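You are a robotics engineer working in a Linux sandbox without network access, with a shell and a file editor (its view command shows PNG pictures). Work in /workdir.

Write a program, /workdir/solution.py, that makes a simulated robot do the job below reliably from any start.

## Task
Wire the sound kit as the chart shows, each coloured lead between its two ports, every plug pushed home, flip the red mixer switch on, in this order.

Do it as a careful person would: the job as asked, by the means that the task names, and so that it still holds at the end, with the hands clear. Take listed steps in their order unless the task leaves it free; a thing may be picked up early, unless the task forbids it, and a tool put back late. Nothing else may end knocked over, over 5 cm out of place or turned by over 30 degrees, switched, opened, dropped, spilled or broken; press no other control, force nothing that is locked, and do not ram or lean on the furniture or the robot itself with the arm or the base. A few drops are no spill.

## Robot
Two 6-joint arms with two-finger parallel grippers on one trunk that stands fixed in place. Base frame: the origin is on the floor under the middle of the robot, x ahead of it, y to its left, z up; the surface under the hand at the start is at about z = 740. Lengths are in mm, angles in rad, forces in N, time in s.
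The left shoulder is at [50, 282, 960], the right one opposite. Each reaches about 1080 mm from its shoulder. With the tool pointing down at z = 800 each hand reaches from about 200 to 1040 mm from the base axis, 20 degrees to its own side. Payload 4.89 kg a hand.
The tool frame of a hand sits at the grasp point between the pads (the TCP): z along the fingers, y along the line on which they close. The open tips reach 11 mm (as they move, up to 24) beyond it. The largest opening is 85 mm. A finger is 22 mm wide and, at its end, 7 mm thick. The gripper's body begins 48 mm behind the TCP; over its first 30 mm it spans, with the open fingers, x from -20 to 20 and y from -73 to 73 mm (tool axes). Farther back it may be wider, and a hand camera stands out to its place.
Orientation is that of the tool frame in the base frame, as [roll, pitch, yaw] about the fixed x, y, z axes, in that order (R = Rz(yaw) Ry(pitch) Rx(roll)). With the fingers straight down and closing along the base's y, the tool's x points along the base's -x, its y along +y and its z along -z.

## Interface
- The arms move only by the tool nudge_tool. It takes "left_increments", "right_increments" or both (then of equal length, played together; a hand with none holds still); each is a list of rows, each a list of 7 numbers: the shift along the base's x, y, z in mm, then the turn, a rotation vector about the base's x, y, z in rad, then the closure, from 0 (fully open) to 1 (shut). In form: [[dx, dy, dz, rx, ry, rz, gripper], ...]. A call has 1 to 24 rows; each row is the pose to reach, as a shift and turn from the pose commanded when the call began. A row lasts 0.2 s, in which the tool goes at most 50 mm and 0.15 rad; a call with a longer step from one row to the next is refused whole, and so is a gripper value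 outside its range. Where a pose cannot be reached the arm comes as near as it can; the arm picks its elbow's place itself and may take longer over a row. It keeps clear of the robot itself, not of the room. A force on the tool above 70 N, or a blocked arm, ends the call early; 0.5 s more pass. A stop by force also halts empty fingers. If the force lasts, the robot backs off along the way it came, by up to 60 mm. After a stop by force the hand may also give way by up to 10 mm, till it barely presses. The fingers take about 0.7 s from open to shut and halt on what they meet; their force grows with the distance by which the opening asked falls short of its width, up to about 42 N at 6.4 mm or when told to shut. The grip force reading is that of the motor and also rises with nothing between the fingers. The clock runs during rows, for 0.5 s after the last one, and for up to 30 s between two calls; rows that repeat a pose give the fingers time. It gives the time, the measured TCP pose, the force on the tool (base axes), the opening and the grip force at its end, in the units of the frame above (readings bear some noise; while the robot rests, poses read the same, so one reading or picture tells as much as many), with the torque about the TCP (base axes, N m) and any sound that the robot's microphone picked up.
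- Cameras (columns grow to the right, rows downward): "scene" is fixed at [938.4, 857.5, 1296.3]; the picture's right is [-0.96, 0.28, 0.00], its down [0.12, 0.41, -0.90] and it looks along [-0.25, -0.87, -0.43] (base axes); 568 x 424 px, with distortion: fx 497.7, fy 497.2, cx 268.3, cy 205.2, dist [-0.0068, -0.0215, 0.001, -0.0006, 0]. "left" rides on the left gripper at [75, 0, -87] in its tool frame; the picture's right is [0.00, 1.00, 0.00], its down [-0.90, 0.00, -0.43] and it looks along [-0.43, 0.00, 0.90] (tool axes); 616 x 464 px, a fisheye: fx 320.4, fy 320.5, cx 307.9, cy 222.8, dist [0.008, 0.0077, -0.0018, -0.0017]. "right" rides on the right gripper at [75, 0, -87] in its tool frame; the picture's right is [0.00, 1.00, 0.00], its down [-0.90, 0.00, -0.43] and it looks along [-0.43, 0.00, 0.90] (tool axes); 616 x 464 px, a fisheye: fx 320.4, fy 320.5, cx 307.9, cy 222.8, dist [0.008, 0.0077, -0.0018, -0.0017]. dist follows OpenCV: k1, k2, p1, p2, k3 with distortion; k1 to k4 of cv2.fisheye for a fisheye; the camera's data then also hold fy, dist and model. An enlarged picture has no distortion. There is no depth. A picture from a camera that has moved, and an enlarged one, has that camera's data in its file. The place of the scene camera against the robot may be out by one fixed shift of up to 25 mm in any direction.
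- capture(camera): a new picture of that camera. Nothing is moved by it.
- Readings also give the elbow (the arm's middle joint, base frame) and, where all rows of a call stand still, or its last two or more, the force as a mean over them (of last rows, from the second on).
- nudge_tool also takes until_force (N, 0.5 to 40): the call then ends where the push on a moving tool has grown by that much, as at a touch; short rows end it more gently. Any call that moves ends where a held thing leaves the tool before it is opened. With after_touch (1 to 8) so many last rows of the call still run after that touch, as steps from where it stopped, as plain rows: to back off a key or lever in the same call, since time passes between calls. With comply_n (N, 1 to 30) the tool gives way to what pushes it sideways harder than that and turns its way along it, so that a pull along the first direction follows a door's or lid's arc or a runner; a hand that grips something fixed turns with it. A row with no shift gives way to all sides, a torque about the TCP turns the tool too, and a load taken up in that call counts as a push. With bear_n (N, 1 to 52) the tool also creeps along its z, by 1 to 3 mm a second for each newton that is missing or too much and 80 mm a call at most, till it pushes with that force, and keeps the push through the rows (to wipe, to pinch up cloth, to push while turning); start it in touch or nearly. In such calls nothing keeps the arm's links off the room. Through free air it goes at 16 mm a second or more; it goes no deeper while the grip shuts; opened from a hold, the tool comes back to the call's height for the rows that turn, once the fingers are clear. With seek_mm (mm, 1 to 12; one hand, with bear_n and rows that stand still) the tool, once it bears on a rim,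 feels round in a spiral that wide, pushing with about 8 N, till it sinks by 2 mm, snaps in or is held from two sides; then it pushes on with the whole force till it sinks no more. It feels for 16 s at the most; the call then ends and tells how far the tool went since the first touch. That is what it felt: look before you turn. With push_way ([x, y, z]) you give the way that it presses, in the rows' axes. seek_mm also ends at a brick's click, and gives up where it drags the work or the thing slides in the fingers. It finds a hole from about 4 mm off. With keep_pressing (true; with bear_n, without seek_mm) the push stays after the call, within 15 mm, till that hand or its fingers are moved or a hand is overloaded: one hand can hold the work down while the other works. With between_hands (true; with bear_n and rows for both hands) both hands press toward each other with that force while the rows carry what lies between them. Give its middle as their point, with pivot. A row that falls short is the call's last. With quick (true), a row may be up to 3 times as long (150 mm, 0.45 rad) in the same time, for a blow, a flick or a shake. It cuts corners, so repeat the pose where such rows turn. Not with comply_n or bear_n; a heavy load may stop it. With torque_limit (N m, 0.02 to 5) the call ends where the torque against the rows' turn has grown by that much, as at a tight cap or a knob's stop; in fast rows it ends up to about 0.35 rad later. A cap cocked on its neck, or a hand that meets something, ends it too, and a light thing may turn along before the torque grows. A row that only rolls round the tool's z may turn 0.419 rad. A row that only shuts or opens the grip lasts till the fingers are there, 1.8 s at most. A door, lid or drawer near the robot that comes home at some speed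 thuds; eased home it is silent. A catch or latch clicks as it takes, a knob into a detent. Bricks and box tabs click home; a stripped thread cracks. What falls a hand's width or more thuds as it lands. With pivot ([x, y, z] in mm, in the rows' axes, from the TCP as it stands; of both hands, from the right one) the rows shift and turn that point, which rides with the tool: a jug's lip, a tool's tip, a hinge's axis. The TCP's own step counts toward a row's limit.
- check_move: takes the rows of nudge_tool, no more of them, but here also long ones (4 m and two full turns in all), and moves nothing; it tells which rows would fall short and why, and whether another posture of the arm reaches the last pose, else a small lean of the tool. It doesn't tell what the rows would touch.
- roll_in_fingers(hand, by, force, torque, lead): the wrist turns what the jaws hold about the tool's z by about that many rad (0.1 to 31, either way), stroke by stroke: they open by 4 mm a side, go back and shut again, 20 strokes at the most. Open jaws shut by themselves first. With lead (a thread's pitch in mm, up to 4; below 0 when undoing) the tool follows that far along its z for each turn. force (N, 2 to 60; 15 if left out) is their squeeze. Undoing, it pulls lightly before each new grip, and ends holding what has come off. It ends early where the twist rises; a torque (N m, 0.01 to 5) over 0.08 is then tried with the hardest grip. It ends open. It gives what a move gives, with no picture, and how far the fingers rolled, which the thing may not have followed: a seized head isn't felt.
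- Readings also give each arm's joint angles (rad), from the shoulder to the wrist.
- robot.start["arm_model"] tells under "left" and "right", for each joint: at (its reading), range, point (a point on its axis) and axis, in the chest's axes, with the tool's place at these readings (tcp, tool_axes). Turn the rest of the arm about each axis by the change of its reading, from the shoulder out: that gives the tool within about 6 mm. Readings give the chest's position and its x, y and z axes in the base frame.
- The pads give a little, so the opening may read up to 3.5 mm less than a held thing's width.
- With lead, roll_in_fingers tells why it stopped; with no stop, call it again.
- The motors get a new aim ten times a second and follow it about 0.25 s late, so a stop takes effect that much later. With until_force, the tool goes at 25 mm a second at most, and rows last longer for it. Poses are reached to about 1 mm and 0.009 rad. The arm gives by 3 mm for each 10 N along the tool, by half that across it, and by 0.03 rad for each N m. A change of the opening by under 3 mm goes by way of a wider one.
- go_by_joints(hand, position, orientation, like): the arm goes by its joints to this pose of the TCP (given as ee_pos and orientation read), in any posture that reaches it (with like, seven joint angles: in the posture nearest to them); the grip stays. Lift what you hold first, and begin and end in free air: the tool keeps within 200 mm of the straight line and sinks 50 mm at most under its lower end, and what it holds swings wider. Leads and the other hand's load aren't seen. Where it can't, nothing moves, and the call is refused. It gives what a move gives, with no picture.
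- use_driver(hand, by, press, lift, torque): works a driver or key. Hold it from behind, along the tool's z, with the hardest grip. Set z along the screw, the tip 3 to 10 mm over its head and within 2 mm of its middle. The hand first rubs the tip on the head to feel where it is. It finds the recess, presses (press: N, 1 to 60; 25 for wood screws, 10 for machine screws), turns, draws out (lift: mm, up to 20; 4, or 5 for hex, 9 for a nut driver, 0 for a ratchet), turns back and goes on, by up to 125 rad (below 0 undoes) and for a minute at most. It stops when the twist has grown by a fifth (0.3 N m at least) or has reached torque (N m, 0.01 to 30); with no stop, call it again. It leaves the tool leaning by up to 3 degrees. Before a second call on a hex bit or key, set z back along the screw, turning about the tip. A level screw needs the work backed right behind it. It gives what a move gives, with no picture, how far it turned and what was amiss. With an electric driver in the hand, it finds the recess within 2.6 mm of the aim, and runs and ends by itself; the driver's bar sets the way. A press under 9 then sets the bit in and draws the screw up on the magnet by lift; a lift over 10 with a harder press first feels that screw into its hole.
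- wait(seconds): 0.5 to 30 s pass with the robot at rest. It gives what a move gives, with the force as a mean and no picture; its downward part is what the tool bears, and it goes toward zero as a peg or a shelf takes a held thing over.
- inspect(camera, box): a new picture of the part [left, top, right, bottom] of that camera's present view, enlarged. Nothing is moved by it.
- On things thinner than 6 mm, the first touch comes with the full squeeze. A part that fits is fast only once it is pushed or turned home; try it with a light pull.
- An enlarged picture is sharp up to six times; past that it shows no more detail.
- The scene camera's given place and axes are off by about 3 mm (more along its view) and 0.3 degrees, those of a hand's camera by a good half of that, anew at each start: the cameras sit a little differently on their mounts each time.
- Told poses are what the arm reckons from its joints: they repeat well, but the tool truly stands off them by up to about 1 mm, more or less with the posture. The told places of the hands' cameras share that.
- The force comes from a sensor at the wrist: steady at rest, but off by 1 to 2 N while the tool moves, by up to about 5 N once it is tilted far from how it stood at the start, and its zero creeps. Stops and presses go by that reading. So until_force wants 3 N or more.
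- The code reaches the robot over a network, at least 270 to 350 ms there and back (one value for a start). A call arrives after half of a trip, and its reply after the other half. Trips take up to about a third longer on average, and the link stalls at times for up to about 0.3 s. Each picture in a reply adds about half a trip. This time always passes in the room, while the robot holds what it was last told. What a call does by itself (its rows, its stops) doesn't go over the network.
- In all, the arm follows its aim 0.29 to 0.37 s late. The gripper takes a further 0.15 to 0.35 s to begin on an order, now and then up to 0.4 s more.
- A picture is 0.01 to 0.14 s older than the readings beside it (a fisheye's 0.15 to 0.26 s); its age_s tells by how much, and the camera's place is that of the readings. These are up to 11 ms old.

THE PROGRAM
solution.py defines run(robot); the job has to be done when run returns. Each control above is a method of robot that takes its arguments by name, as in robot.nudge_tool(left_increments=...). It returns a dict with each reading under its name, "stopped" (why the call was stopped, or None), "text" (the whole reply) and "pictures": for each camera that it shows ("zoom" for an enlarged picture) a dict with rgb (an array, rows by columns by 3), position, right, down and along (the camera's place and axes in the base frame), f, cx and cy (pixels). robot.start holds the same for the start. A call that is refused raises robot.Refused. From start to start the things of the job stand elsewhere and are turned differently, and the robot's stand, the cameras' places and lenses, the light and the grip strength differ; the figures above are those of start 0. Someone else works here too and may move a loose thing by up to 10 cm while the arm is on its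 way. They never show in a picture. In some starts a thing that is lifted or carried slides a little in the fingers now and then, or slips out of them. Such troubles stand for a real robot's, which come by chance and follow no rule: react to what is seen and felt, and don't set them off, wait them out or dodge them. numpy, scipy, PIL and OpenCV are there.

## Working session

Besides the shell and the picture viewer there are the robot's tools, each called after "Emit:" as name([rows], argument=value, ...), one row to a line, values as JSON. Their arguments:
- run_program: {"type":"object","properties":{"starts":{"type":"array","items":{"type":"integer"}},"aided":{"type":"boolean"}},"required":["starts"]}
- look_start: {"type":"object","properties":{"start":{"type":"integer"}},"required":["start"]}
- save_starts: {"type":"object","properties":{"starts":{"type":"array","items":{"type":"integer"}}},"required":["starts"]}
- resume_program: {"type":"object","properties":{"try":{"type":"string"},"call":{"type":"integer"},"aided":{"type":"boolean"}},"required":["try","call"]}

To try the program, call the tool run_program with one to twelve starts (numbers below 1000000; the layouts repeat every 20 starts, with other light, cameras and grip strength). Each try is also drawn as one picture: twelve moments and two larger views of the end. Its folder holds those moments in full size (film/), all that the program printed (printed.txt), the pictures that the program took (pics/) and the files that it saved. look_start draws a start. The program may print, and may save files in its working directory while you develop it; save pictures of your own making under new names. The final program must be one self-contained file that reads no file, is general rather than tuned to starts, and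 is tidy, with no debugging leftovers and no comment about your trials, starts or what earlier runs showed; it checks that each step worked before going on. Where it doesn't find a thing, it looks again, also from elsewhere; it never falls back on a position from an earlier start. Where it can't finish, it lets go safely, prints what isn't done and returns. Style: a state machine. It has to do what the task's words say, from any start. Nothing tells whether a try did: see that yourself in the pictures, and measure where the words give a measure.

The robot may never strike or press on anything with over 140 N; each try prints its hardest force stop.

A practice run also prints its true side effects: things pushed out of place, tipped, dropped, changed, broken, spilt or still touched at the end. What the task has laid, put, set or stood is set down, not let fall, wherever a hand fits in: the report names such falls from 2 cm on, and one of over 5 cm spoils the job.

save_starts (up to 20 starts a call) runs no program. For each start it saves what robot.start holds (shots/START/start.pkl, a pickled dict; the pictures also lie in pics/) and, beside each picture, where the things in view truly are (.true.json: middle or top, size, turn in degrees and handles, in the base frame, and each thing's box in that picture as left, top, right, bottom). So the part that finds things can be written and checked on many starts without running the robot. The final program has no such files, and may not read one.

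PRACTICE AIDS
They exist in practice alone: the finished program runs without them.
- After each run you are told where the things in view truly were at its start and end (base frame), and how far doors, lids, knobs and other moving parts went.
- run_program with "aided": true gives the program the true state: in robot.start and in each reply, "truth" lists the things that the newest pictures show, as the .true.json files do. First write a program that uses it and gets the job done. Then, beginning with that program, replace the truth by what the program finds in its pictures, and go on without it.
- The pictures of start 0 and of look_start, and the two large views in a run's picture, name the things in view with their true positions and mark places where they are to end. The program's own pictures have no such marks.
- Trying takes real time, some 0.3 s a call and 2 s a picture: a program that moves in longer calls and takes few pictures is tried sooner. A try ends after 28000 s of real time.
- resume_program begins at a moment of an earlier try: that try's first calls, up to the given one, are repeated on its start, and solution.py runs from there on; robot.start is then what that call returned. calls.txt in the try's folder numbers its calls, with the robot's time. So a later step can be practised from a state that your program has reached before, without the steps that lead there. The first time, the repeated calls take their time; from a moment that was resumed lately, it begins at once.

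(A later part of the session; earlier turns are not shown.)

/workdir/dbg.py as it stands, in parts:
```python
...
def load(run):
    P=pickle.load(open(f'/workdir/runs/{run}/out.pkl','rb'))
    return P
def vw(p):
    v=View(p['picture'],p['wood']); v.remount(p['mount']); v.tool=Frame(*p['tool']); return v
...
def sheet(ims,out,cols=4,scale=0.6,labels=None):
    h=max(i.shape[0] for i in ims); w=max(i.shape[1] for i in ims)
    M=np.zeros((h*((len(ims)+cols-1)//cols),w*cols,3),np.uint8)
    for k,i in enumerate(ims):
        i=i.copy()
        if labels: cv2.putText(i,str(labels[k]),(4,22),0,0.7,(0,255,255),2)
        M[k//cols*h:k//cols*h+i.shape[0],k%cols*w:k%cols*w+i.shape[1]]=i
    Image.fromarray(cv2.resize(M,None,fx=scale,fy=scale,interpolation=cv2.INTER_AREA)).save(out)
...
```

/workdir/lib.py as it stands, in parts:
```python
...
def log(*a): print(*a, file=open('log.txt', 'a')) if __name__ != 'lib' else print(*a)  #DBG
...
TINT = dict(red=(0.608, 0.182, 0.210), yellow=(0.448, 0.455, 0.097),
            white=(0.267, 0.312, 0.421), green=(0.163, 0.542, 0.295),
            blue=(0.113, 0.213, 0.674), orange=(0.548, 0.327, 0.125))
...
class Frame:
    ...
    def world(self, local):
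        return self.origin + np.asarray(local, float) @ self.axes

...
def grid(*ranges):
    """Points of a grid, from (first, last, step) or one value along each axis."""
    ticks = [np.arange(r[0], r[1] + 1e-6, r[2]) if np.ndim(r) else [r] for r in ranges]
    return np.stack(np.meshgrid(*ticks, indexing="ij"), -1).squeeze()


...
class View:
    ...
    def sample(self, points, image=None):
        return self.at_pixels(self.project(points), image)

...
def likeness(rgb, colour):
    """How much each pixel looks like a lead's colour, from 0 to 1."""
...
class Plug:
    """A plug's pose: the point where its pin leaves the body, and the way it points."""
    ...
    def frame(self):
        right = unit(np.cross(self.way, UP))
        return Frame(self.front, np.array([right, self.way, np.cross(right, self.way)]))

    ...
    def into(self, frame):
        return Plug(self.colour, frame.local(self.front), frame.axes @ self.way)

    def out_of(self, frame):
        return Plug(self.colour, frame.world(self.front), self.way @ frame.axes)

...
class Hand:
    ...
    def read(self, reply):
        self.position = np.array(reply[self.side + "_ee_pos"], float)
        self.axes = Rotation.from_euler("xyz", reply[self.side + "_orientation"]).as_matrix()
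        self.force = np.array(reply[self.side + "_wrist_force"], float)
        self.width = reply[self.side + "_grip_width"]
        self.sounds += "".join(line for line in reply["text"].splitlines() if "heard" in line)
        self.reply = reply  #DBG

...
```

```bash
cd /workdir && cat src/a_head.py src/b_view.py src/e_hand.py
```

```text
"""Wire the sound kit as its chart shows, then rock the red mixer switch on.

The left hand does the work and its camera does the looking. Lengths are in mm.
The kit's frame has its origin on the board under the first port, with u along
the row of ports, n into the devices and z up.
"""
import collections
import itertools
import pickle  #DBG

import cv2
import numpy as np
from scipy import ndimage, optimize
from scipy.spatial.transform import Rotation

def log(*a): print(*a, file=open('log.txt', 'a')) if __name__ != 'lib' else print(*a)  #DBG
np.set_printoptions(suppress=True, linewidth=200)  #DBG
UP = np.array([0.0, 0.0, 1.0])
BOARD_Z = 749.0                 # first guess only: the ports give the true height

# The kit: radio, mixer, recorder and timecode box, with their ports from left to right.
PORT_U = np.array([0, 50, 120, 162, 210, 258, 300, 366, 412, 458, 504, 582], float)
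PORT_DEVICE = np.array([0, 0, 1, 1, 1, 1, 1, 2, 2, 2, 2, 3])
PORT_HEIGHT = 32.0
RING_RADIUS = 9.2

# A plug is a black boot, a coloured body and a metal pin.
BOOT, BODY, BOOT_RADIUS = 10.0, 30.0, 3.65
RADIUS = dict(red=7.0, yellow=7.0, white=7.0, green=7.0, blue=6.0, orange=6.0)
PIN = dict(red=30.0, yellow=30.0, white=30.0, green=30.0, blue=14.0, orange=14.0)

# Shares of red, green and blue, on the scale where the board's wood is grey.
WOOD = np.array([0.41, 0.346, 0.244])
TINT = dict(red=(0.608, 0.182, 0.210), yellow=(0.448, 0.455, 0.097),
            white=(0.267, 0.312, 0.421), green=(0.163, 0.542, 0.295),
            blue=(0.113, 0.213, 0.674), orange=(0.548, 0.327, 0.125))
# How far a tint has to be from white, and from wood, to count as that colour.
LEAST_TINT = dict(red=(0.1, 0.1), yellow=(0.22, 0.15), green=(0.1, 0.08), blue=(0.1, 0.21),
                  orange=(0.22, 0.15))


def unit(v):
    return v / np.linalg.norm(v, axis=-1, keepdims=True)


def ramp(values, zero, one):
    return np.clip((values - zero) / (one - zero), 0, 1)


def turn(vector):
    return Rotation.from_rotvec(vector).as_matrix()


def level_axes(ahead):
    """Rows: to the right, ahead and up, for a level direction."""
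    ahead = unit(ahead * [1, 1, 0])
    return np.array([np.cross(ahead, UP), ahead, UP])


def tool_axes(ahead, tilt):
    """Fingers down and leaning ahead by tilt degrees, with the camera behind them."""
    right, ahead, _ = level_axes(ahead)
    return turn(right * np.radians(tilt)) @ np.array([-ahead, -right, -UP]).T


class Frame:
    def __init__(self, origin, axes):
        self.origin, self.axes = np.array(origin, float), axes

    def world(self, local):
        return self.origin + np.asarray(local, float) @ self.axes

    def local(self, world):
        return (world - self.origin) @ self.axes.T


def grid(*ranges):
    """Points of a grid, from (first, last, step) or one value along each axis."""
    ticks = [np.arange(r[0], r[1] + 1e-6, r[2]) if np.ndim(r) else [r] for r in ranges]
    return np.stack(np.meshgrid(*ticks, indexing="ij"), -1).squeeze()


# ---------------------------------------------------------------- pictures

class View:
    """One picture with its camera's model."""

    def __init__(self, picture, wood=WOOD):
        self.rgb = np.asarray(picture["rgb"], np.float32) / (3 * wood).astype(np.float32)
        self.position = np.array(picture["position"], float)
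        axes = np.array([picture["right"], picture["down"], picture["along"]], float)
        left, _, right = np.linalg.svd(axes)
        self.axes = left @ right
        self.focal = np.array([picture["f"], picture.get("fy", picture["f"])])
        self.centre = np.array([picture["cx"], picture["cy"]])
        self.fisheye = picture.get("model") == "fisheye"
        self.dist = np.array(picture.get("dist", np.zeros(4)), float)
        self.tool = None

    def remount(self, shift_and_turn):
        """Correct the camera's place by a shift and a turn in its own axes."""
        self.position = self.position + shift_and_turn[:3] @ self.axes
        self.axes = turn(shift_and_turn[3:]).T @ self.axes

    def pixels_of(self, seen):
        """Pixels of points that are given in the camera's axes."""
        side = np.hypot(seen[..., 0], seen[..., 1]) + 1e-9
        if self.fisheye:
            angle = np.arctan2(side, seen[..., 2])
            off = angle * np.polyval([*self.dist[3::-1], 1], angle ** 2)
        else:
            off = side / np.maximum(seen[..., 2], 1e-3)
            off = off * np.polyval([*self.dist[1::-1], 1], np.minimum(off, 1) ** 2)
        return seen[..., :2] * (off / side)[..., None] * self.focal + self.centre

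    def project(self, points):
        return self.pixels_of((points - self.position) @ self.axes.T)

    def at_pixels(self, pixels, image=None):
        """The picture, or a map of its size, at these pixels; zero outside."""
        image = self.rgb if image is None else image
        flat = np.clip(pixels, -9, 9999).reshape(-1, 2).astype(np.float32)
        padded = np.resize(flat, (len(flat) // 1000 + 1, 1000, 2))
        values = cv2.remap(image, padded, None, cv2.INTER_LINEAR)
        values = values.reshape(-1, *image.shape[2:])[:len(flat)]
        return values.reshape(*pixels.shape[:-1], *image.shape[2:])

    def sample(self, points, image=None):
        return self.at_pixels(self.project(points), image)

    def onto_level(self, points, z):
        """Where the rays through these points meet a level plane."""
        rays = points - self.position
        return self.position + rays * ((z - self.position[2]) / rays[..., 2:])


def tint_of(rgb):
    return (rgb + 1.0) / (rgb.sum(-1, keepdims=True) + 3.0)


def likeness(rgb, colour):
    """How much each pixel looks like a lead's colour, from 0 to 1."""
    tint, pure = tint_of(rgb), np.array(TINT[colour], np.float32)
    white, wood = np.array(TINT["white"], np.float32), np.full(3, 1 / 3, np.float32)
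    if colour == "white":
        along = (tint - wood) @ (white - wood) / np.sum((white - wood) ** 2)
        off = np.linalg.norm(tint - white, axis=-1)
        return ramp(along, 0.3, 0.7) * ramp(off, 0.11, 0.07) * ramp(rgb.mean(-1), 18, 30)
    # Sheen moves a colour toward the white of the lamps or toward the board's wood.
    best = 0
    for pale, least in zip((white, wood), LEAST_TINT[colour]):
        hue = unit(pure - pale)
        along = (tint - pale) @ hue
        off = np.linalg.norm(tint - pale - along[..., None] * hue, axis=-1)
        best = np.maximum(best, ramp(along, least - 0.03, least + 0.03)
                          * ramp(off - 0.17 * along, 0.037, 0.007))
    return best


def yellowness(rgb):
    """High on the ports' rings, low on all the devices' faces."""
    return rgb @ np.array([0.68, 0.58, -0.87], np.float32) / np.sqrt(rgb.mean(-1) + 20)


# ---------------------------------------------------------------- the hand

class Hand:
    """One arm, with the pose that it was last told kept in step with its readings."""

    def __init__(self, robot, side):
        self.robot, self.side, self.sounds = robot, side, ""
        self.read(robot.start)
        self.aim, self.aim_axes, self.opening = self.position, self.axes, min(self.width, 85.0)
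        camera, tool = View(robot.start["pictures"][side]), Frame(self.position, self.axes.T)
        self.camera = Frame(tool.local(camera.position), camera.axes @ self.axes)
        self.lens, self.mount_error, self.wood = camera, np.zeros(6), WOOD

    def read(self, reply):
        self.position = np.array(reply[self.side + "_ee_pos"], float)
        self.axes = Rotation.from_euler("xyz", reply[self.side + "_orientation"]).as_matrix()
        self.force = np.array(reply[self.side + "_wrist_force"], float)
        self.width = reply[self.side + "_grip_width"]
        self.sounds += "".join(line for line in reply["text"].splitlines() if "heard" in line)
        self.reply = reply  #DBG

    def rows(self, poses):
        """The argument that stands for poses of (position, axes, opening) in a call."""
        rows = [[*(position - self.aim), *Rotation.from_matrix(axes @ self.aim_axes.T).as_rotvec(),
                 1 - opening / 85] for position, axes, opening in poses]
        return {self.side + "_increments": np.array(rows).tolist()}

    def send(self, poses, **options):
        """Play poses; False if the call was stopped."""
        reply = self.robot.nudge_tool(**self.rows(poses), **options)
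        self.read(reply)
        CALLS[0] += 1  #DBG
        self.aim, self.aim_axes, self.opening = poses[-1]
        if reply["stopped"]:
            self.aim, self.aim_axes = self.position, self.axes
            if not options: log('  STOP', reply["stopped"])  #DBG
        elif np.linalg.norm(self.force) < 4:
            lag = Rotation.from_matrix(self.axes @ self.aim_axes.T).as_rotvec()
            if np.linalg.norm(self.position - self.aim) > 2: log('  LAG', (self.position - self.aim).round(1))  #DBG
            part = 1.0 if np.linalg.norm(self.position - self.aim) > 5 else 0.3
            self.aim = self.aim + part * (self.position - self.aim)
            self.aim_axes = turn(part * lag) @ self.aim_axes
        return not reply["stopped"]

    def move(self, *path, opening=None, step=35.0, rest=2, **options):
        """Go through points, or pairs of point and axes; False if stopped on the way."""
        opening = self.opening if opening is None else opening
        poses, last, last_axes = [], self.aim, self.aim_axes
        for goal in path or [self.aim]:
            point, point_axes = goal if isinstance(goal, tuple) else (goal, last_axes)
            twist = Rotation.from_matrix(point_axes @ last_axes.T).as_rotvec()
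            count = int(max(np.linalg.norm(point - last) / step,
                            np.linalg.norm(twist) / min(0.14, step / 150))) + 1
            poses += [(last + (point - last) * part, turn(twist * part) @ last_axes, opening)
                      for part in np.arange(1, count + 1) / count]
            last, last_axes = point, point_axes
        poses += [poses[-1]] * rest
        return all(self.send(poses[i:i + 24], **options) for i in range(0, len(poses), 24))

    def can_reach(self, point, axes):
        reply = self.robot.check_move(**self.rows([(point, axes, self.opening)]))
        return "fall short" not in reply["text"]

    def tool(self):
        return Frame(self.position, self.axes.T)

    def grip(self, opening):
        return self.move(opening=opening, rest=4)

    def is_empty(self):
        return self.width < 0.7

    def seek(self, way, force):
        self.send([(self.aim, self.aim_axes, self.opening)] * 3, bear_n=force, seek_mm=5,
                  push_way=way.tolist())
        self.aim, self.aim_axes = self.position, self.axes

    def look(self, at=None, half=80):
        """A picture from the hand's camera; enlarged about a point if one is given."""
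        if at is None:
            reply = self.robot.capture(camera=self.side)
        else:
            seen = self.camera.local(self.tool().local(at))
            size = np.array(self.lens.rgb.shape[1::-1])
            x, y = np.clip(self.lens.pixels_of(seen), half, size - half).astype(int).tolist()
            reply = self.robot.inspect(camera=self.side,
                                       box=[x - half, y - half, x + half, y + half])
        picture = reply["pictures"][self.side if at is None else "zoom"]
        view = View(picture, self.wood)
        axes = self.camera.axes.T @ view.axes
        view.tool = Frame(view.position - self.camera.origin @ axes, axes)
        view.remount(self.mount_error)
        view.index = len(PICS); CALLS[0] += 1  #DBG
        PICS.append(dict(picture=picture, wood=self.wood, mount=self.mount_error, tool=(view.tool.origin, axes), state=TAG[0], truth=reply.get('truth')))  #DBG
        return view


PICS, TAG, CALLS = [], [''], [0]  #DBG
```

```bash
cd /workdir && cat src/c_kit.py && cat build.py dbg.py mkresume.py tmp/pics.py tmp/ends.py
```

```text
# ---------------------------------------------------------------- the kit

def guess_kit(views):
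    """A rough frame of the kit from its board: the patch of wood on which leads lie."""
    points = grid((100, 1300, 3), (-750, 750, 3), BOARD_Z)
    wood, leads = 0, 0
    for view in views:
        rgb = cv2.GaussianBlur(view.rgb, (0, 0), 1)
        light = rgb.mean(-1) > 0.4 * np.percentile(rgb.mean(-1), 95)
        plain = np.linalg.norm(tint_of(rgb) - 1 / 3, axis=-1) < 0.055
        wood = wood + view.sample(points, (light & plain).astype(np.float32))
        for colour in ("green", "blue", "yellow"):
            leads = leads + view.sample(points, likeness(view.rgb, colour) * light)
    wood = ndimage.uniform_filter((wood > 1.5).astype(float), 7) > 0.6
    patches, count = ndimage.label(wood)
    if not count:
        return None
    near = ndimage.maximum_filter(patches, 7)
    board = points[patches == 1 + ndimage.sum(leads, near, range(1, count + 1)).argmax()]
    middle, size, angle = cv2.minAreaRect(board[:, :2].astype(np.float32))
    if not (400 < max(size) < 900 and 150 < min(size) < 450):
        return None
    angle = np.radians(angle + 90 * (size[0] > size[1]))
    middle, across = np.append(middle, BOARD_Z), np.array([np.cos(angle), np.sin(angle), 0])
    frame = Frame(middle, level_axes(across * np.sign(across @ middle)))
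    return Frame(frame.world([-PORT_U[-1] / 2, 132, 0]), frame.axes)


def match_ports(view, guess):
    """The kit's frame from the pattern of rings in a view, or None."""
    points = guess.world(grid((-250, 830, 1), 0, (-90, 150, 1)))
    radii = np.linalg.norm(grid((-14, 14, 1), (-14, 14, 1)), axis=-1)
    ring = ((radii > 3.5) & (radii < RING_RADIUS)).astype(np.float32)
    face = np.pad(yellowness(view.sample(points)), 14, mode="edge")
    score = cv2.matchTemplate(face, ring, cv2.TM_CCOEFF_NORMED)
    score *= cv2.matchTemplate(face, ring - ring.mean(), cv2.TM_CCORR) > 0.4 * ring.sum()
    peaks = (score == ndimage.maximum_filter(score, 15)) & (score > 0.5)
    rings = points[peaks][np.argsort(-score[peaks])[:30]]
    rings = view.onto_level(rings, guess.origin[2] + PORT_HEIGHT)[:, :2] @ [1, 1j]
    best, best_count = None, 7
    for a, b in itertools.permutations(rings, 2):
        for i, j in itertools.combinations(range(len(PORT_U)), 2):
            way = (b - a) / (PORT_U[j] - PORT_U[i])
            if j - i < 4 or abs(way - guess.axes[0, :2] @ [1, 1j]) > 0.5 or abs(abs(way) - 1) > 0.1:
                continue
            gaps = abs((a + way * (PORT_U - PORT_U[i]))[:, None] - rings)
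            hit = gaps.min(1) < 4
            if hit.sum() > best_count:
                best, best_count = (PORT_U[hit], rings[gaps.argmin(1)[hit]]), hit.sum()
    if best is None:
        return None
    way, first = np.polyfit(*best, 1)
    first = np.array([first.real, first.imag, guess.origin[2] + PORT_HEIGHT])
    first = view.position + (first - view.position) / abs(way)
    return Frame(first - PORT_HEIGHT * UP, level_axes(np.array([-way.imag, way.real, 0])))


def find_ring(view, expected, axes, least=0.7, reach=6):
    """The middle of a port's ring in the plane of the face; None if too little of it shows."""
    face = Frame(expected, axes[[0, 2]])
    image = cv2.GaussianBlur(yellowness(view.rgb), (0, 0), 0.7 if view.fisheye else 1.2)
    angles = np.linspace(0, 2 * np.pi, 60, endpoint=False)
    spokes = np.stack([np.cos(angles), np.sin(angles)], -1)
    shifts = grid((-reach, reach, 0.75), (-reach, reach, 0.75)).reshape(-1, 1, 2)
    inner, outer = (view.sample(face.world(shifts + spokes * r), image)
                    for r in (RING_RADIUS - 1, RING_RADIUS + 1))
    middle = shifts[np.clip(inner - outer, 0, 2).sum(1).argmax(), 0]
    radii = RING_RADIUS + np.arange(-2, 2, 0.1)
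    rays = view.sample(face.world(middle + spokes[:, None] * radii[:, None]), image)
    drop = ndimage.gaussian_filter1d(-np.gradient(rays, 0.1, axis=1), 2, axis=1)
    edges = middle + spokes * radii[drop.argmax(1), None]
    edges = edges[rays[:, :8].mean(1) - rays[:, -8:].mean(1) > 0.6]
    if len(edges) < least * len(spokes):
        return None

    def misfit(x):
        return np.append(np.linalg.norm(edges - x[:2], axis=1) - x[2], x[2] - RING_RADIUS)

    fit = optimize.least_squares(misfit, [*middle, RING_RADIUS], loss="cauchy", f_scale=0.15)
    if np.sum(abs(fit.fun) < 0.4) < least * len(spokes):
        return None
    return face.world(fit.x[:2])


def locate_port(view, kit, expected, least):
    """Where a port is now, or None. A device may slide, but it keeps its height."""
    for reach in (6, 18):
        ring = find_ring(view, expected, kit.axes, least, reach)
        if ring is not None:
            return view.onto_level(ring, expected[2])
    return None


def adjust_kit(views, kit):
    """Fit the kit's frame, each port's place and the camera's mount to rings in many views."""
    rings = []
    for index, view in enumerate(views):
        for port, u in enumerate(PORT_U):
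            expected = kit.world([u, 0, PORT_HEIGHT])
            sight = expected - view.position
            if np.linalg.norm(sight) < 330 and unit(sight) @ kit.axes[1] > 0.45:
                middle = find_ring(view, expected, kit.axes)
                if middle is not None:
                    rings.append((index, port, view.axes @ unit(middle - view.position)))
    if len(rings) < 15 or len({PORT_DEVICE[ring[1]] for ring in rings}) < 4:
        return None
    which, port, seen = (np.array(column) for column in zip(*rings))
    positions = np.array([view.position for view in views])[which]
    axes = np.array([view.axes for view in views])[which]
    # Mount shift and turn, kit shift and turn, each device's play, each view's arm error.
    spread = np.concatenate([[2.0, 2.0, 4.0], [0.003] * 3, [20.0] * 3, [0.05],
                             [0.7, 0.7, 0.003] * 4, [0.2] * 3 * len(views)])

    def unpack(x):
        x = x * spread
        frame = Frame(kit.origin + x[6:9], kit.axes @ turn(x[9] * UP).T)
        play = x[10:22].reshape(4, 3)[PORT_DEVICE]
        lever = PORT_U - (np.bincount(PORT_DEVICE, PORT_U) / np.bincount(PORT_DEVICE))[PORT_DEVICE]
        ports = np.stack([PORT_U + play[:, 0], play[:, 1] + play[:, 2] * lever,
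                          np.full(len(PORT_U), PORT_HEIGHT)], -1)
        return x[:6], frame, frame.world(ports), x[22:].reshape(-1, 3)

    def misfit(x):
        mount, _, ports, errors = unpack(x)
        sight = np.einsum("kij,kj->ki", axes, ports[port] - positions - errors[which]) - mount[:3]
        return np.append((unit(sight @ turn(mount[3:])) - seen) / 0.0007, x)

    fit = optimize.least_squares(misfit, np.zeros(len(spread)), loss="soft_l1", f_scale=2.0)
    log('  adjust', len(rings), np.std(fit.fun[:3 * len(rings)]).round(2), (fit.x * spread)[:6].round(4))  #DBG
    if np.median(abs(fit.fun[:3 * len(rings)])) > 2:
        return None
    return unpack(fit.x)[:3]


def wood_tint(view, kit):
    """The board's colour in this light, as shares of red, green and blue."""
    rgb = view.sample(kit.world(grid((0, 580, 5), (-180, -30, 5), 0))).reshape(-1, 3) * WOOD
    return np.median(tint_of(rgb[rgb.sum(1) >= np.median(rgb.sum(1))]), 0)


def read_chart(view, kit):
    """The two ports that each colour joins in the chart's diagram, or None.

    Its lines leave the twelve ports at the kit's own spacing. The white line does not stand
    out on the paper: it joins the two ports that no coloured line leaves.
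    """
    colours = [colour for colour in TINT if colour != "white"]
    gaps = list(itertools.combinations(range(len(PORT_U)), 2))
    wall, votes = grid((-50, 630, 0.5), 250, (-20, 400, 1)), collections.Counter()
    for slant in (0, -0.02, 0.02):
        rgb = view.sample(kit.world(wall + slant * wall[..., :1] * UP))
        paint = np.array([likeness(rgb, colour) for colour in colours]) * (rgb.mean(-1) > 8)
        paint = ndimage.uniform_filter(paint, (1, 3, 3))
        for row in np.moveaxis(paint, 2, 0):
            stubs = []
            for colour, line in zip(colours, row):
                runs = [run for run, in ndimage.find_objects(ndimage.label(line > 0.4)[0])]
                stubs += [((run.start + run.stop) / 2, colour) for run in runs
                          if run.stop - run.start < 20]
            if sorted(colour for _, colour in stubs) != sorted(colours * 2):
                continue
            places, order = zip(*sorted(stubs))
            misfits = [np.polyfit(places, np.delete(PORT_U, gap), 2, full=True)[1][0]
                       for gap in gaps]
            if min(misfits) < 150:
                order = list(order)
                for port in gaps[np.argmin(misfits)]:
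                    order.insert(port, "white")
                votes[tuple(order)] += 1
    log('  chart', votes)  #DBG
    if not votes or max(votes.values()) < max(3, 0.8 * sum(votes.values())):
        return None
    return list(votes.most_common(1)[0][0])


def find_rocker(views, kit):
    """The middle of the mixer's red rocker and how it rises to the right, or None."""
    local = grid((100, 330, 1.2), (10, 90, 1.2), (68, 105, 1.2))
    seen = [view.sample(kit.world(local)) for view in views]
    red = [likeness(rgb, "red") * rgb[..., 0] for rgb in seen]
    solid = np.all([paint > max(0.4 * np.percentile(paint, 99.5), 15) for paint in red], 0)
    blobs, count = ndimage.label(solid)
    if not count:
        return None
    points = local[blobs == 1 + np.bincount(blobs[solid] - 1).argmax()]
    log('  rocker', len(points), points.mean(0).round(1), points.min(0).round(1), points.max(0).round(1), np.polyfit(points[:, 0], points[:, 2], 1)[0].round(3))  #DBG
    if not 20 < np.ptp(points[:, 0]) < 45:
        return None
    return kit.world(points.mean(0)), np.polyfit(points[:, 0], points[:, 2], 1)[0]


import sys,glob
final='final' in sys.argv
extra=[a for a in sys.argv[1:] if a.endswith('.py')]
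s=''.join(open(f).read() for f in sorted(glob.glob('src/*.py'))+extra)
if final: s=''.join(l for l in s.splitlines(True) if '#DBG' not in l)
open('lib.py' if 'lib' in sys.argv else 'solution.py','w').write(s.rstrip()+'\n')
import sys; sys.path.insert(0,'/workdir')
from lib import *
from PIL import Image
np.set_printoptions(linewidth=200,suppress=True)
def load(run):
    P=pickle.load(open(f'/workdir/runs/{run}/out.pkl','rb'))
    return P
def vw(p):
    v=View(p['picture'],p['wood']); v.remount(p['mount']); v.tool=Frame(*p['tool']); return v
def img(p,gain=None):
    im=p['picture']['rgb'].astype(np.float32)
    if gain: im=255*(im/255)**gain
    return np.ascontiguousarray(im.clip(0,255).astype(np.uint8))
def dots(im,px,c,r=1):
    for x,y in px.reshape(-1,2):
        if abs(x)<5000 and abs(y)<5000: cv2.circle(im,(int(round(x*8)),int(round(y*8))),r*8,c,-1,cv2.LINE_AA,3)
def sheet(ims,out,cols=4,scale=0.6,labels=None):
    h=max(i.shape[0] for i in ims); w=max(i.shape[1] for i in ims)
    M=np.zeros((h*((len(ims)+cols-1)//cols),w*cols,3),np.uint8)
    for k,i in enumerate(ims):
        i=i.copy()
        if labels: cv2.putText(i,str(labels[k]),(4,22),0,0.7,(0,255,255),2)
        M[k//cols*h:k//cols*h+i.shape[0],k%cols*w:k%cols*w+i.shape[1]]=i
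    Image.fromarray(cv2.resize(M,None,fx=scale,fy=scale,interpolation=cv2.INTER_AREA)).save(out)
if __name__=='__main__':
    P=load(sys.argv[1]); idx=[int(a) for a in sys.argv[4:]]
    sheet([img(P[i],0.7) for i in idx],'/workdir/tmp/m.png',int(sys.argv[2]),float(sys.argv[3]),[f"{i} {P[i]['state']}" for i in idx])
def kit_of(P):
    import io,contextlib
    with contextlib.redirect_stdout(io.StringIO()):
        vs=[View(p['picture'],p['wood']) for p in P if p['state']=='find_kit']
        if 'kit' in P[-1] and P[-1]['kit'] is not None: return Frame(*P[-1]['kit'])
def show_fit(p,plug,reach=1.0,crop=130):
    v=vw(p); im=img(p,0.7); im=cv2.resize(im,None,fx=2,fy=2,interpolation=cv2.INTER_CUBIC)
    pts,found,edges,_=find_edges(v,plug,reach)
    f=lambda q: v.project(q)*2+0.5
    dots(im,f(plug.frame().world(pts)),(0,255,255),1)
    dots(im,f(edges[found]),(255,0,255),2); dots(im,f(edges[~found]),(255,0,0),1)
    x,y=f(plug.at(-12)).astype(int); c=crop*2
    im=np.pad(im,((c,c),(c,c),(0,0))); return np.ascontiguousarray(im[y:y+2*c,x:x+2*c])
"""mkresume.py RUN STATE PORT home... : builds solution.py that starts in STATE with the kit of RUN."""
import sys,subprocess,os
subprocess.run('python3 build.py lib',shell=True)
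from dbg import *
run,state,port=sys.argv[1:4]; home=[int(a) for a in sys.argv[4:] if a.isdigit()]
if os.path.exists(f'runs/{run}/state.pkl'): S=pickle.load(open(f'runs/{run}/state.pkl','rb'))
else:
    P=load(run); p=[p for p in P if 'kit' in p][-1]; kit=Frame(*p['kit'])
    S=dict(kit=p['kit'],ports=kit.world(np.array([[u,0,32] for u in PORT_U])),mount=p['mount'],wood=p['wood'],
      wiring=['red','yellow','red','yellow','blue','white','green','blue','white','green','orange','orange'],order=['orange','white','yellow','red','blue','green'])
L=lambda a: f'np.array({np.array(a).tolist()})'
open('tmp/resume.py','w').write(f'''
class Resumed:
    def __init__(self, robot):
        self.r = robot; self.start = dict(robot.start, pictures=robot.capture(camera='left')['pictures'])
    def __getattr__(self, k): return getattr(self.r, k)
def run(robot):
    job = Job(Resumed(robot))
    job.kit = Frame({L(S['kit'][0])}, {L(S['kit'][1])}); job.ports = {L(S['ports'])}
    job.hand.mount_error = {L(S['mount'])}; job.hand.wood = {L(S['wood'])}
    job.wiring = {S['wiring']}; job.order = {S['order']}
    job.places = dict(yellow=15, white=127, red=239, orange=351, blue=463, green=575)
    job.home = set({home}); job.snapped = set({home}); job.port = {port}
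    job.park_right_hand = job.{state}
    if 'hook' in globals(): hook(job)
    try: job.run()
    finally: pickle.dump(PICS, open('out.pkl', 'wb'))
''')
subprocess.run('python3 build.py '+' '.join(a for a in sys.argv[4:] if a.endswith('.py'))+' tmp/resume.py',shell=True)
import sys,glob; sys.path.insert(0,'/workdir')
from dbg import *
run=sys.argv[1]; ims=[]
for k in sys.argv[4:]:
    f=glob.glob(f'/workdir/runs/{run}/pics/{int(k):03d}_*.png')[0]
    ims.append(img(dict(picture=dict(rgb=np.array(Image.open(f).convert('RGB')))),0.7))
sheet(ims,'/workdir/tmp/m.png',int(sys.argv[2]),float(sys.argv[3]),sys.argv[4:])
import sys,glob,os,gc; sys.path.insert(0,'/workdir')
from dbg import *
runs=sorted(glob.glob(f'/workdir/runs/{sys.argv[1]}_*'))
rows=[];labels=[]
for r in runs:
    P=load(os.path.basename(r))
    cw=[p for p in P if p['state']=='check_wiring'][-4:][::-1]; sw=[p for p in P if p['state']=='switch_on']
    for k,p in enumerate(cw+[sw[0],sw[-2]]):
        im=img(p,0.6)[::-1,::-1]; h,w=im.shape[:2]
        im=im[int(h*0.18):int(h*0.78)] if k<4 else im[int(h*0.2):int(h*0.8)]
        rows.append(cv2.resize(np.ascontiguousarray(im),(300,180),interpolation=cv2.INTER_AREA)); labels.append(r.split('start')[1] if k==0 else '')
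    del P; gc.collect()
n=36
for i in range(0,len(rows),n): sheet(rows[i:i+n],f'/workdir/tmp/ends{i//n}.png',6,1.0,labels[i:i+n])
```

```bash
cd /workdir && ls runs | tail -15 && ls runs/023_start48202 && ls runs/023_start48202/pics | head -100 && sed -n 1,120p runs/023_start48202/calls.txt | cut -c1-160
```

```text
022_start4
022_start5
022_start6
023_start105518
023_start233345
023_start31337
023_start390011
023_start412708
023_start48202
023_start567894
023_start640000
023_start758129
023_start77763
023_start871156
023_start999983
calls.txt
film
film.png
pics
printed.txt
solution.py
000_left.json
000_left.png
000_right.json
000_right.png
000_scene.json
000_scene.png
004_left.json
004_left.png
005_left.json
005_left.png
007_zoom.json
007_zoom.png
010_zoom.json
010_zoom.png
012_zoom.json
012_zoom.png
015_zoom.json
015_zoom.png
017_zoom.json
017_zoom.png
020_zoom.json
020_zoom.png
022_zoom.json
022_zoom.png
025_left.json
025_left.png
027_zoom.json
027_zoom.png
030_zoom.json
030_zoom.png
032_zoom.json
032_zoom.png
041_zoom.json
041_zoom.png
049_left.json
049_left.png
051_left.json
051_left.png
054_zoom.json
054_zoom.png
056_zoom.json
056_zoom.png
059_zoom.json
059_zoom.png
065_zoom.json
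065_zoom.png
074_left.json
074_left.png
077_left.json
077_left.png
079_zoom.json
079_zoom.png
082_zoom.json
082_zoom.png
084_zoom.json
084_zoom.png
090_zoom.json
090_zoom.png
099_left.json
099_left.png
101_left.json
101_left.png
104_zoom.json
104_zoom.png
106_zoom.json
106_zoom.png
108_zoom.json
108_zoom.png
114_zoom.json
114_zoom.png
122_left.json
122_left.png
124_left.json
124_left.png
127_zoom.json
127_zoom.png
129_zoom.json
129_zoom.png
132_zoom.json
132_zoom.png
137_zoom.json
137_zoom.png
145_left.json
145_left.png
148_left.json
148_left.png
150_zoom.json
150_zoom.png
152_zoom.json
152_zoom.png
154_zoom.json
154_zoom.png
162_zoom.json
162_zoom.png
172_zoom.json
172_zoom.png
175_left.json
175_left.png
177_zoom.json
177_zoom.png
1 2.7 s nudge_tool
2 6.7 s nudge_tool
3 7.0 s capture
4 7.7 s capture
5 10.3 s nudge_tool
6 10.7 s inspect
7 14.2 s nudge_tool
8 14.5 s inspect
9 17.1 s nudge_tool
10 17.4 s inspect
11 20.4 s nudge_tool
12 20.7 s inspect
13 23.4 s nudge_tool
14 23.7 s inspect
15 26.8 s nudge_tool
16 27.2 s inspect
17 31.4 s nudge_tool
18 31.8 s inspect
19 37.3 s nudge_tool
20 37.6 s capture
21 41.8 s nudge_tool
22 42.1 s inspect
23 44.6 s nudge_tool
24 44.9 s inspect
25 47.2 s nudge_tool
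26 47.5 s inspect
27 48.4 s check_move
28 50.2 s nudge_tool
29 54.1 s nudge_tool
30 56.4 s nudge_tool
31 69.2 s nudge_tool
32 69.5 s inspect
33 72.1 s nudge_tool
34 74.5 s nudge_tool
35 76.3 s nudge_tool
36 77.7 s nudge_tool
37 80.6 s nudge_tool
38 81.0 s capture
39 84.2 s nudge_tool
40 84.5 s capture
41 88.9 s nudge_tool
42 89.2 s inspect
43 91.7 s nudge_tool
44 92.0 s inspect
45 94.3 s nudge_tool
46 94.6 s inspect
47 95.5 s check_move
48 97.2 s nudge_tool
49 101.3 s nudge_tool
50 104.1 s nudge_tool
51 104.4 s inspect
52 107.5 s nudge_tool
53 109.3 s nudge_tool
54 111.6 s nudge_tool
55 113.3 s nudge_tool
56 114.6 s nudge_tool
57 117.5 s nudge_tool
58 117.9 s capture
59 121.2 s nudge_tool
60 121.5 s capture
61 126.3 s nudge_tool
62 126.7 s inspect
63 129.2 s nudge_tool
64 129.5 s inspect
65 131.8 s nudge_tool
66 132.1 s inspect
67 133.0 s check_move
68 134.7 s nudge_tool
69 139.3 s nudge_tool
70 141.6 s nudge_tool
71 141.9 s inspect
72 145.1 s nudge_tool
73 146.9 s nudge_tool
74 149.2 s nudge_tool
75 150.9 s nudge_tool
76 152.3 s nudge_tool
77 155.2 s nudge_tool
78 155.5 s capture
79 158.7 s nudge_tool
80 159.1 s capture
81 163.8 s nudge_tool
82 164.1 s inspect
83 166.6 s nudge_tool
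84 166.9 s inspect
85 169.2 s nudge_tool
86 169.5 s inspect
87 170.4 s check_move
88 172.3 s nudge_tool
89 177.7 s nudge_tool
90 180.3 s nudge_tool
91 180.7 s inspect
92 183.8 s nudge_tool
93 185.5 s nudge_tool
94 187.8 s nudge_tool
95 189.6 s nudge_tool
96 190.9 s nudge_tool
97 193.8 s nudge_tool
98 194.2 s capture
99 197.4 s nudge_tool
100 197.8 s capture
101 202.9 s nudge_tool
102 203.3 s inspect
103 205.7 s nudge_tool
104 206.1 s inspect
105 208.4 s nudge_tool
106 208.8 s inspect
107 209.7 s check_move
108 212.1 s nudge_tool
109 215.8 s nudge_tool
110 218.3 s nudge_tool
111 218.7 s inspect
112 221.8 s nudge_tool
113 223.5 s nudge_tool
114 225.8 s nudge_tool
115 227.4 s nudge_tool
116 228.8 s nudge_tool
117 231.9 s nudge_tool
118 232.2 s capture
119 235.5 s nudge_tool
120 235.8 s capture
```

```bash
cd /workdir && python3 build.py && python3 build.py lib && md5sum solution.py
```

```text
ff82f12446e67138f5c5fdaabb2fe83e  solution.py
```

Emit:
run_program(starts=[48202])

```text
start 48202: the program ran to its end; ended at 893 s after 411 calls; force stops 0; side effects: none; picture: runs/024_start48202/film.png
truly, at the start (base frame, mm): red lead middle [676.0, 145.0, 752.0]; red plug middle [770.0, 77.0, 756.0], turned -139.0 degrees; red plug middle [731.0, 43.0, 756.0], turned -139.0 degrees; yellow lead middle [845.0, 293.0, 752.0]; yellow plug middle [939.0, 224.0, 756.0], turned -139.0 degrees; yellow plug middle [900.0, 190.0, 756.0], turned -139.0 degrees; blue lead middle [507.0, -2.0, 752.0]; blue plug middle [596.0, -65.0, 755.0], turned -139.0 degrees; blue plug middle [557.0, -99.0, 755.0], turned -139.0 degrees; white lead middle [761.0, 219.0, 752.0]; white plug middle [855.0, 150.0, 756.0], turned -139.0 degrees; white plug middle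 [816.0, 116.0, 756.0], turned -139.0 degrees; green lead middle [423.0, -76.0, 752.0]; green plug middle [517.0, -144.0, 756.0], turned -139.0 degrees; green plug middle [478.0, -178.0, 756.0], turned -139.0 degrees; orange lead middle [592.0, 72.0, 752.0]
truly, at the end (base frame, mm): red lead middle [856.0, 212.0, 767.0]; red plug middle [974.0, 167.0, 781.0], turned -139.0 degrees; red plug middle [884.0, 88.0, 781.0], turned -139.0 degrees; yellow lead middle [823.0, 182.0, 765.0]; yellow plug middle [936.0, 134.0, 781.0], turned -139.0 degrees; yellow plug middle [852.0, 60.0, 781.0], turned -139.0 degrees; blue lead middle [686.0, 59.0, 766.0]; blue plug middle [811.0, 34.0, 781.0], turned -139.0 degrees; blue plug middle [693.0, -68.0, 781.0], turned -139.0 degrees; white lead middle [653.0, 29.0, 764.0]; white plug middle [780.0, -3.0, 781.0], turned -139.0 degrees; white plug middle [664.0, -105.0, 781.0], turned -139.0 degrees; green lead middle [612.0, -8.0, 768.0]; green plug middle [748.0, -31.0, 781.0], turned -139.0 degrees; green plug middle [629.0, -135.0, 781.0], turned -139.0 degrees; orange lead middle [489.0, -108.0, 766.0]
All plugs are home and the mixer is on.
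```

```bash
cd /workdir && sed -n 1,130p runs/024_start48202/log.txt | cut -c1-170; grep caught runs/024_start48202/log.txt
```

```text
0 park_right_hand None 0 0
0 find_board None 0 1
0 find_ports None 0 1
7 measure_kit None 1 3
  adjust 24 0.21 [ 0.7331  1.9718  3.6357 -0.0009  0.0018 -0.001 ]
  places {'red': np.float64(238.0), 'yellow': np.float64(16.0), 'white': np.float64(124.0), 'green': np.float64(582.0), 'blue': np.float64(468.0), 'orange': np.float64(35
27 read_chart None 8 16
  chart Counter({('red', 'yellow', 'red', 'yellow', 'blue', 'white', 'green', 'blue', 'white', 'green', 'orange', 'orange'): 55})
31 choose_plug None 9 18
   spot orange [325. -62.   6.] 0.0 1.03
   spot orange [376. -60.   6.] 0.0 1.01
   spot orange [ 371. -134.    6.] 190.0 0.46
   spot orange [ 331. -135.    6.] 170.0 0.37
38 measure_plug 11 10 20
  lying #12 orange [376.9 -63.5   6. ] yaw 0.1 pitch 0.3 share 0.95
47 grasp 11 13 26
  plan (0, 25.0) hits 0 direct 0
  grip 12.0 [-1.8  0.4 -0.2]
57 carry 11 13 29
  carried 0 12.0 [-0.9 -0.1 -0.4] True
69 line_up 11 13 30
  held #13 orange [582.  -61.5  32.8] yaw 0.2 pitch 0.3 share 0.96
  slid [-0.7  1.1  0.3] -0.1
  ring [0.  0.9 0. ]
  caught 13 0.14
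69 lay_down 11 14 31
76 follow_kit 11 14 34
  kit moved 0.5
80 choose_plug 11 15 37
   spot orange [592. -61.   6.] 30.0 0.98
   spot orange [322. -63.   6.] 310.0 0.94
   spot orange [ 380. -105.    6.] 120.0 0.44
   spot orange [ 457. -213.    6.] 140.0 0.38
84 measure_plug 11 16 39
  lying #18 orange [589.3 -62.2   6. ] yaw 26.4 pitch 0.2 share 0.96
94 grasp 11 19 45
  plan (6, 20.0) hits 0 direct 24
  LAG [1.3 0.8 1.7]
  grip 12.0 [-0.6  0.1  1.6]
  caught 19 0.19
104 pull_aside 11 20 49
  aside [ 21. -21.   0.]
108 lay_down 11 20 50
113 follow_kit 11 20 53
  kit moved 0.4
117 choose_plug 11 21 56
   spot orange [602. -91.   6.] 40.0 0.95
   spot orange [322. -63.   6.] 310.0 0.95
   spot orange [ 380. -105.    6.] 120.0 0.45
   spot orange [ 452. -226.    6.] 140.0 0.38
121 measure_plug 11 22 58
  lying #24 orange [598.5 -91.1   6.3] yaw 36.6 pitch -0.2 share 0.97
131 grasp 11 25 64
  plan (21, 25.0) hits 0 direct 0
  grip 12.0 [-1.2  0.3  0.4]
  caught 25 0.13
142 pull_aside 11 26 68
  aside [ 21. -21.   0.]
146 lay_down 11 26 69
151 follow_kit 11 26 72
  kit moved 0.3
156 choose_plug 11 27 75
   spot orange [322. -64.   6.] 310.0 0.95
   spot orange [ 602. -117.    6.] 40.0 0.87
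   spot orange [ 380. -108.    6.] 120.0 0.44
   spot orange [ 409. -192.    6.] 320.0 0.38
159 measure_plug 11 28 77
  lying #30 orange [ 602.1 -119.7    6.1] yaw 44.4 pitch 0.1 share 0.96
169 grasp 11 31 83
  plan (42, 20.0) hits 16 direct 1
  grip 11.5 [-0.4  0.6 -0.3]
  caught 31 0.17
180 pull_aside 11 32 87
  aside [ 21. -21.   0.]
184 lay_down 11 32 88
190 follow_kit 11 32 91
  kit moved 0.4
194 choose_plug 11 33 94
   spot orange [322. -64.   6.] 310.0 0.96
   spot orange [ 602. -148.    6.] 50.0 0.9
   spot orange [ 379. -107.    6.] 120.0 0.45
   spot orange [ 418. -234.    6.] 290.0 0.4
197 measure_plug 11 34 96
  lying #36 orange [ 602.  -150.     6.3] yaw 53.2 pitch -0.3 share 0.93
208 grasp 11 37 102
  plan (0, 25.0) hits 0 direct 0
  grip 11.5 [-0.4  0.   0.2]
217 carry 11 37 105
  carried 0 11.5 [-1.2  1.  -0.4] True
225 line_up 11 37 106
  held #37 orange [581.8 -61.   32.3] yaw 0.1 pitch -0.3 share 0.96
  slid [-0.8  0.9  0.1] 0.1
  ring [ 0. -0.  0.]
  caught 37 0.11
225 enter_port 11 38 107
  entry True 7.9 [-0.6 -5.9  0.5] [-2.3 -5.3  0.2]
233 push_home 11 38 109
  push 0.9 [ -2.2 -10.6  -0.3] heard: snap
  push 1.6 [ -1.1 -12.6   0.9] heard: snap
  push 1.8 [ -2.3 -17.5   1.6] heard: snap
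243 check_plug 11 38 115
  gap #38 orange -0.0 share 0.92 ring [0.1 1.  0. ]
245 choose_plug 11 39 117
   spot orange [322. -66.   6.] 300.0 0.98
   spot orange [388. -99.   6.] 110.0 0.39
   spot orange [ 457. -167.    6.] 270.0 0.32
   spot orange [ 439. -151.    6.] 290.0 0.31
248 measure_plug 10 40 119
  lying #42 orange [324.2 -67.1   6.5] yaw -58.4 pitch 0.2 share 0.85
259 grasp 10 43 125
  plan (0, 25.0) hits 0 direct 0
  grip 12.0 [-1.8 -0.2 -0.1]
269 carry 10 43 128
  carried 0 12.0 [-0.6  0.2 -1.4] True
280 line_up 10 43 129
  held #43 orange [503.9 -62.6  31.9] yaw -0.3 pitch 0.1 share 1.00
  slid [-0.8  0.3 -0. ] -0.0
  ring [-0.1  0.3  0. ]
  caught 43 0.12
280 enter_port 10 44 130
  entry True 8.3 [-0.7 -5.7  0.3] [-0.3 -3.5 -0.4]
287 push_home 10 44 132
  push 1.3 [-0.7 -9.3 -1.1] heard: snap
  push 2.4 [ -1.  -10.6  -0.8] heard: snap
  push 2.5 [ -1.5 -14.9   0.4] heard: snap
298 check_plug 10 44 138
  gap #44 orange -0.2 share 1.00 ring [0.5 1.5 0. ]
300 choose_plug 10 45 140
   spot white [153. -62.   7.] 0.0 0.97
   spot white [102. -62.   7.] 0.0 0.97
  caught 13 0.14
  caught 19 0.19
  caught 25 0.13
  caught 31 0.17
  caught 37 0.11
  caught 43 0.12
  caught 49 0.0
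  caught 55 0.0
  caught 61 0.01
  caught 67 0.01
  caught 73 0.0
  caught 79 0.0
  caught 85 0.0
  caught 91 0.01
  caught 97 0.0
  caught 103 0.0
  caught 104 0.0
```

```bash
cd /workdir && grep -h -c caught runs/0{18,19,20,21,22,24}_*/log.txt | tr '\n' ' '; echo; grep -H caught runs/0{18,19,20,21,22,24}_*/log.txt | awk '$NF>0.04' 
```

```text
0 15 30 13 15 18 14 13 13 13 13 13 13 13 13 13 13 13 13 13 13 13 13 13 13 13 13 16 16 17 16 18 15 17 
runs/018_start18/log.txt:  caught 13 0.08
runs/018_start18/log.txt:  caught 27 0.05
runs/018_start2/log.txt:  caught 98 0.13
runs/018_start2/log.txt:  caught 105 0.11
runs/018_start2/log.txt:  caught 111 0.48
runs/018_start2/log.txt:  caught 117 0.05
runs/018_start2/log.txt:  caught 118 0.36
runs/018_start2/log.txt:  caught 124 0.05
runs/018_start2/log.txt:  caught 125 0.42
runs/018_start2/log.txt:  caught 138 0.07
runs/018_start9/log.txt:  caught 102 0.07
runs/018_start9/log.txt:  caught 108 0.07
runs/018_start9/log.txt:  caught 109 0.06
runs/019_start14/log.txt:  caught 9 0.06
runs/019_start14/log.txt:  caught 15 0.05
runs/020_start1020/log.txt:  caught 13 0.08
runs/020_start1020/log.txt:  caught 19 0.09
runs/020_start10209/log.txt:  caught 13 0.05
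runs/020_start2041/log.txt:  caught 19 0.05
runs/020_start3062/log.txt:  caught 19 0.05
runs/021_start22592/log.txt:  caught 19 0.06
runs/021_start24775/log.txt:  caught 13 0.1
runs/021_start24775/log.txt:  caught 19 0.08
runs/021_start25816/log.txt:  caught 19 0.05
runs/021_start27099/log.txt:  caught 13 0.06
runs/021_start27099/log.txt:  caught 19 0.06
runs/022_start1/log.txt:  caught 13 0.08
runs/022_start1/log.txt:  caught 24 0.11
runs/022_start14/log.txt:  caught 13 0.08
runs/022_start14/log.txt:  caught 29 0.08
runs/022_start3/log.txt:  caught 116 0.38
runs/022_start4/log.txt:  caught 69 0.06
runs/022_start5/log.txt:  caught 13 0.11
runs/022_start5/log.txt:  caught 19 0.07
runs/022_start5/log.txt:  caught 31 0.07
runs/022_start5/log.txt:  caught 117 0.09
runs/024_start48202/log.txt:  caught 13 0.14
runs/024_start48202/log.txt:  caught 19 0.19
runs/024_start48202/log.txt:  caught 25 0.13
runs/024_start48202/log.txt:  caught 31 0.17
runs/024_start48202/log.txt:  caught 37 0.11
runs/024_start48202/log.txt:  caught 43 0.12
```

```bash
cd /workdir && cat > tmp/caught_collect.py <<'E'
import sys,glob,os,gc,re; sys.path.insert(0,'/workdir')
from dbg import *
out=[]
for r in sorted(glob.glob('/workdir/runs/0[12]*_start*')):
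    name=os.path.basename(r)
    if int(name[:3])<16 or not os.path.exists(r+'/out.pkl') or not os.path.exists(r+'/log.txt'): continue
    logged={int(m[0]):float(m[1]) for m in re.findall(r'caught (\d+) ([\d.]+)',open(r+'/log.txt').read())}
    try: P=load(name)
    except Exception as e: print(name,e); continue
    last=None
    for i,p in enumerate(P):
        if p.get('what')=='lying': last=p
        if p.get('what')=='held': plug=Plug(*p['plug'])
        elif p['state']=='grasp' and last is not None:
            plug=Plug(*last['plug']); t=Frame(*p['tool']); h=plug.into(t); plug=Plug(h.colour,h.front*[1,0,1],h.way*[1,0,1]).out_of(t)
        else: continue
        v=vw(p)
        rgb=v.sample(plug.frame().world(grid((-12,12,0.25),(-42,6,0.25),plug.radius)))
        out.append(dict(run=name,i=i,state=p['state'],colour=plug.colour,rgb=rgb.astype(np.float16),wood=p['wood'],logged=logged.get(i)))
    del P; gc.collect()
pickle.dump(out,open('/workdir/tmp/caught.pkl','wb')); print(len(out))
E
python3 tmp/caught_collect.py
```

```text
644
```

```bash
cd /workdir && cat > tmp/caught_an.py <<'E'
import sys; sys.path.insert(0,'/workdir')
from dbg import *
D=pickle.load(open('/workdir/tmp/caught.pkl','rb'))
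X=np.arange(-12,12.01,0.25); Y=np.arange(-42,6.01,0.25)
sel=np.ix_(abs(X)<=5,(Y>=-27)&(Y<=-10))
rows=[]
for d in D:
    rgb=d['rgb'].astype(np.float32); own=likeness(rgb,d['colour'])
    sc={c:np.mean((likeness(rgb,c)-own>0.5)[sel]) for c in TINT}
    c=max(sc,key=sc.get); rows.append((sc[c],c,d,own[sel].mean()))
rows.sort(key=lambda r:-r[0])
ims=[];labels=[]
for s,c,d,o in rows[:32]:
    print(round(s,2),c,'on',d['colour'],d['run'],d['i'],d['state'],d['logged'],'own',round(float(o),2))
    rgb=d['rgb'].astype(np.float32); own=likeness(rgb,d['colour']); m=likeness(rgb,c)-own>0.5
    im=np.clip(255*(rgb*3*d['wood']/255)**0.6,0,255).astype(np.uint8)
    im2=im.copy(); im2[m]=(0,255,255); cv2.rectangle(im2,(60,28),(128,68),(255,255,255),1)
    ims.append(cv2.resize(np.vstack([im,im2]),None,fx=1.2,fy=1.2)); labels.append(f'{s:.2f} {c[:3]}')
sheet(ims,'/workdir/tmp/m.png',8,1.0,labels)
E
python3 tmp/caught_an.py
```

```text
0.49 white on blue 018_start2 111 line_up 0.48 own 0.47
0.46 white on blue 018_start2 139 line_up None own 0.49
0.42 white on blue 018_start2 125 line_up 0.42 own 0.54
0.39 orange on green 022_start3 116 grasp 0.38 own 0.4
0.37 yellow on red 017_start14 64 line_up None own 0.56
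0.36 white on blue 018_start2 118 line_up 0.36 own 0.6
0.35 white on blue 018_start2 132 line_up None own 0.53
0.18 red on orange 024_start48202 19 grasp 0.19 own 0.77
0.17 red on orange 024_start48202 31 grasp 0.17 own 0.78
0.14 red on orange 024_start48202 25 grasp 0.13 own 0.8
0.13 red on orange 024_start48202 13 line_up 0.14 own 0.83
0.12 red on orange 024_start48202 37 line_up 0.11 own 0.85
0.11 white on blue 018_start2 105 line_up 0.11 own 0.79
0.11 red on orange 022_start5 13 line_up 0.11 own 0.85
0.11 red on orange 024_start48202 43 line_up 0.12 own 0.86
0.1 red on orange 022_start1 24 line_up 0.11 own 0.84
0.1 white on blue 018_start9 102 grasp 0.07 own 0.51
0.09 white on blue 018_start2 98 grasp 0.13 own 0.46
0.09 red on orange 021_start24775 13 line_up 0.1 own 0.88
0.09 red on orange 022_start14 13 line_up 0.08 own 0.83
0.09 red on orange 017_start17 13 line_up None own 0.89
0.08 red on orange 020_start1020 19 line_up 0.09 own 0.88
0.08 white on blue 022_start5 117 line_up 0.09 own 0.88
0.08 white on blue 017_start9 105 line_up None own 0.59
0.08 red on orange 018_start18 13 line_up 0.08 own 0.9
0.07 red on orange 020_start1020 13 line_up 0.08 own 0.91
0.07 red on orange 022_start1 13 line_up 0.08 own 0.9
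0.07 red on orange 021_start24775 19 line_up 0.08 own 0.88
0.07 red on orange 017_start14 18 line_up None own 0.91
0.06 white on blue 018_start2 138 grasp 0.07 own 0.92
0.06 red on orange 021_start27099 13 line_up 0.06 own 0.91
0.06 red on orange 022_start5 31 line_up 0.07 own 0.9
```

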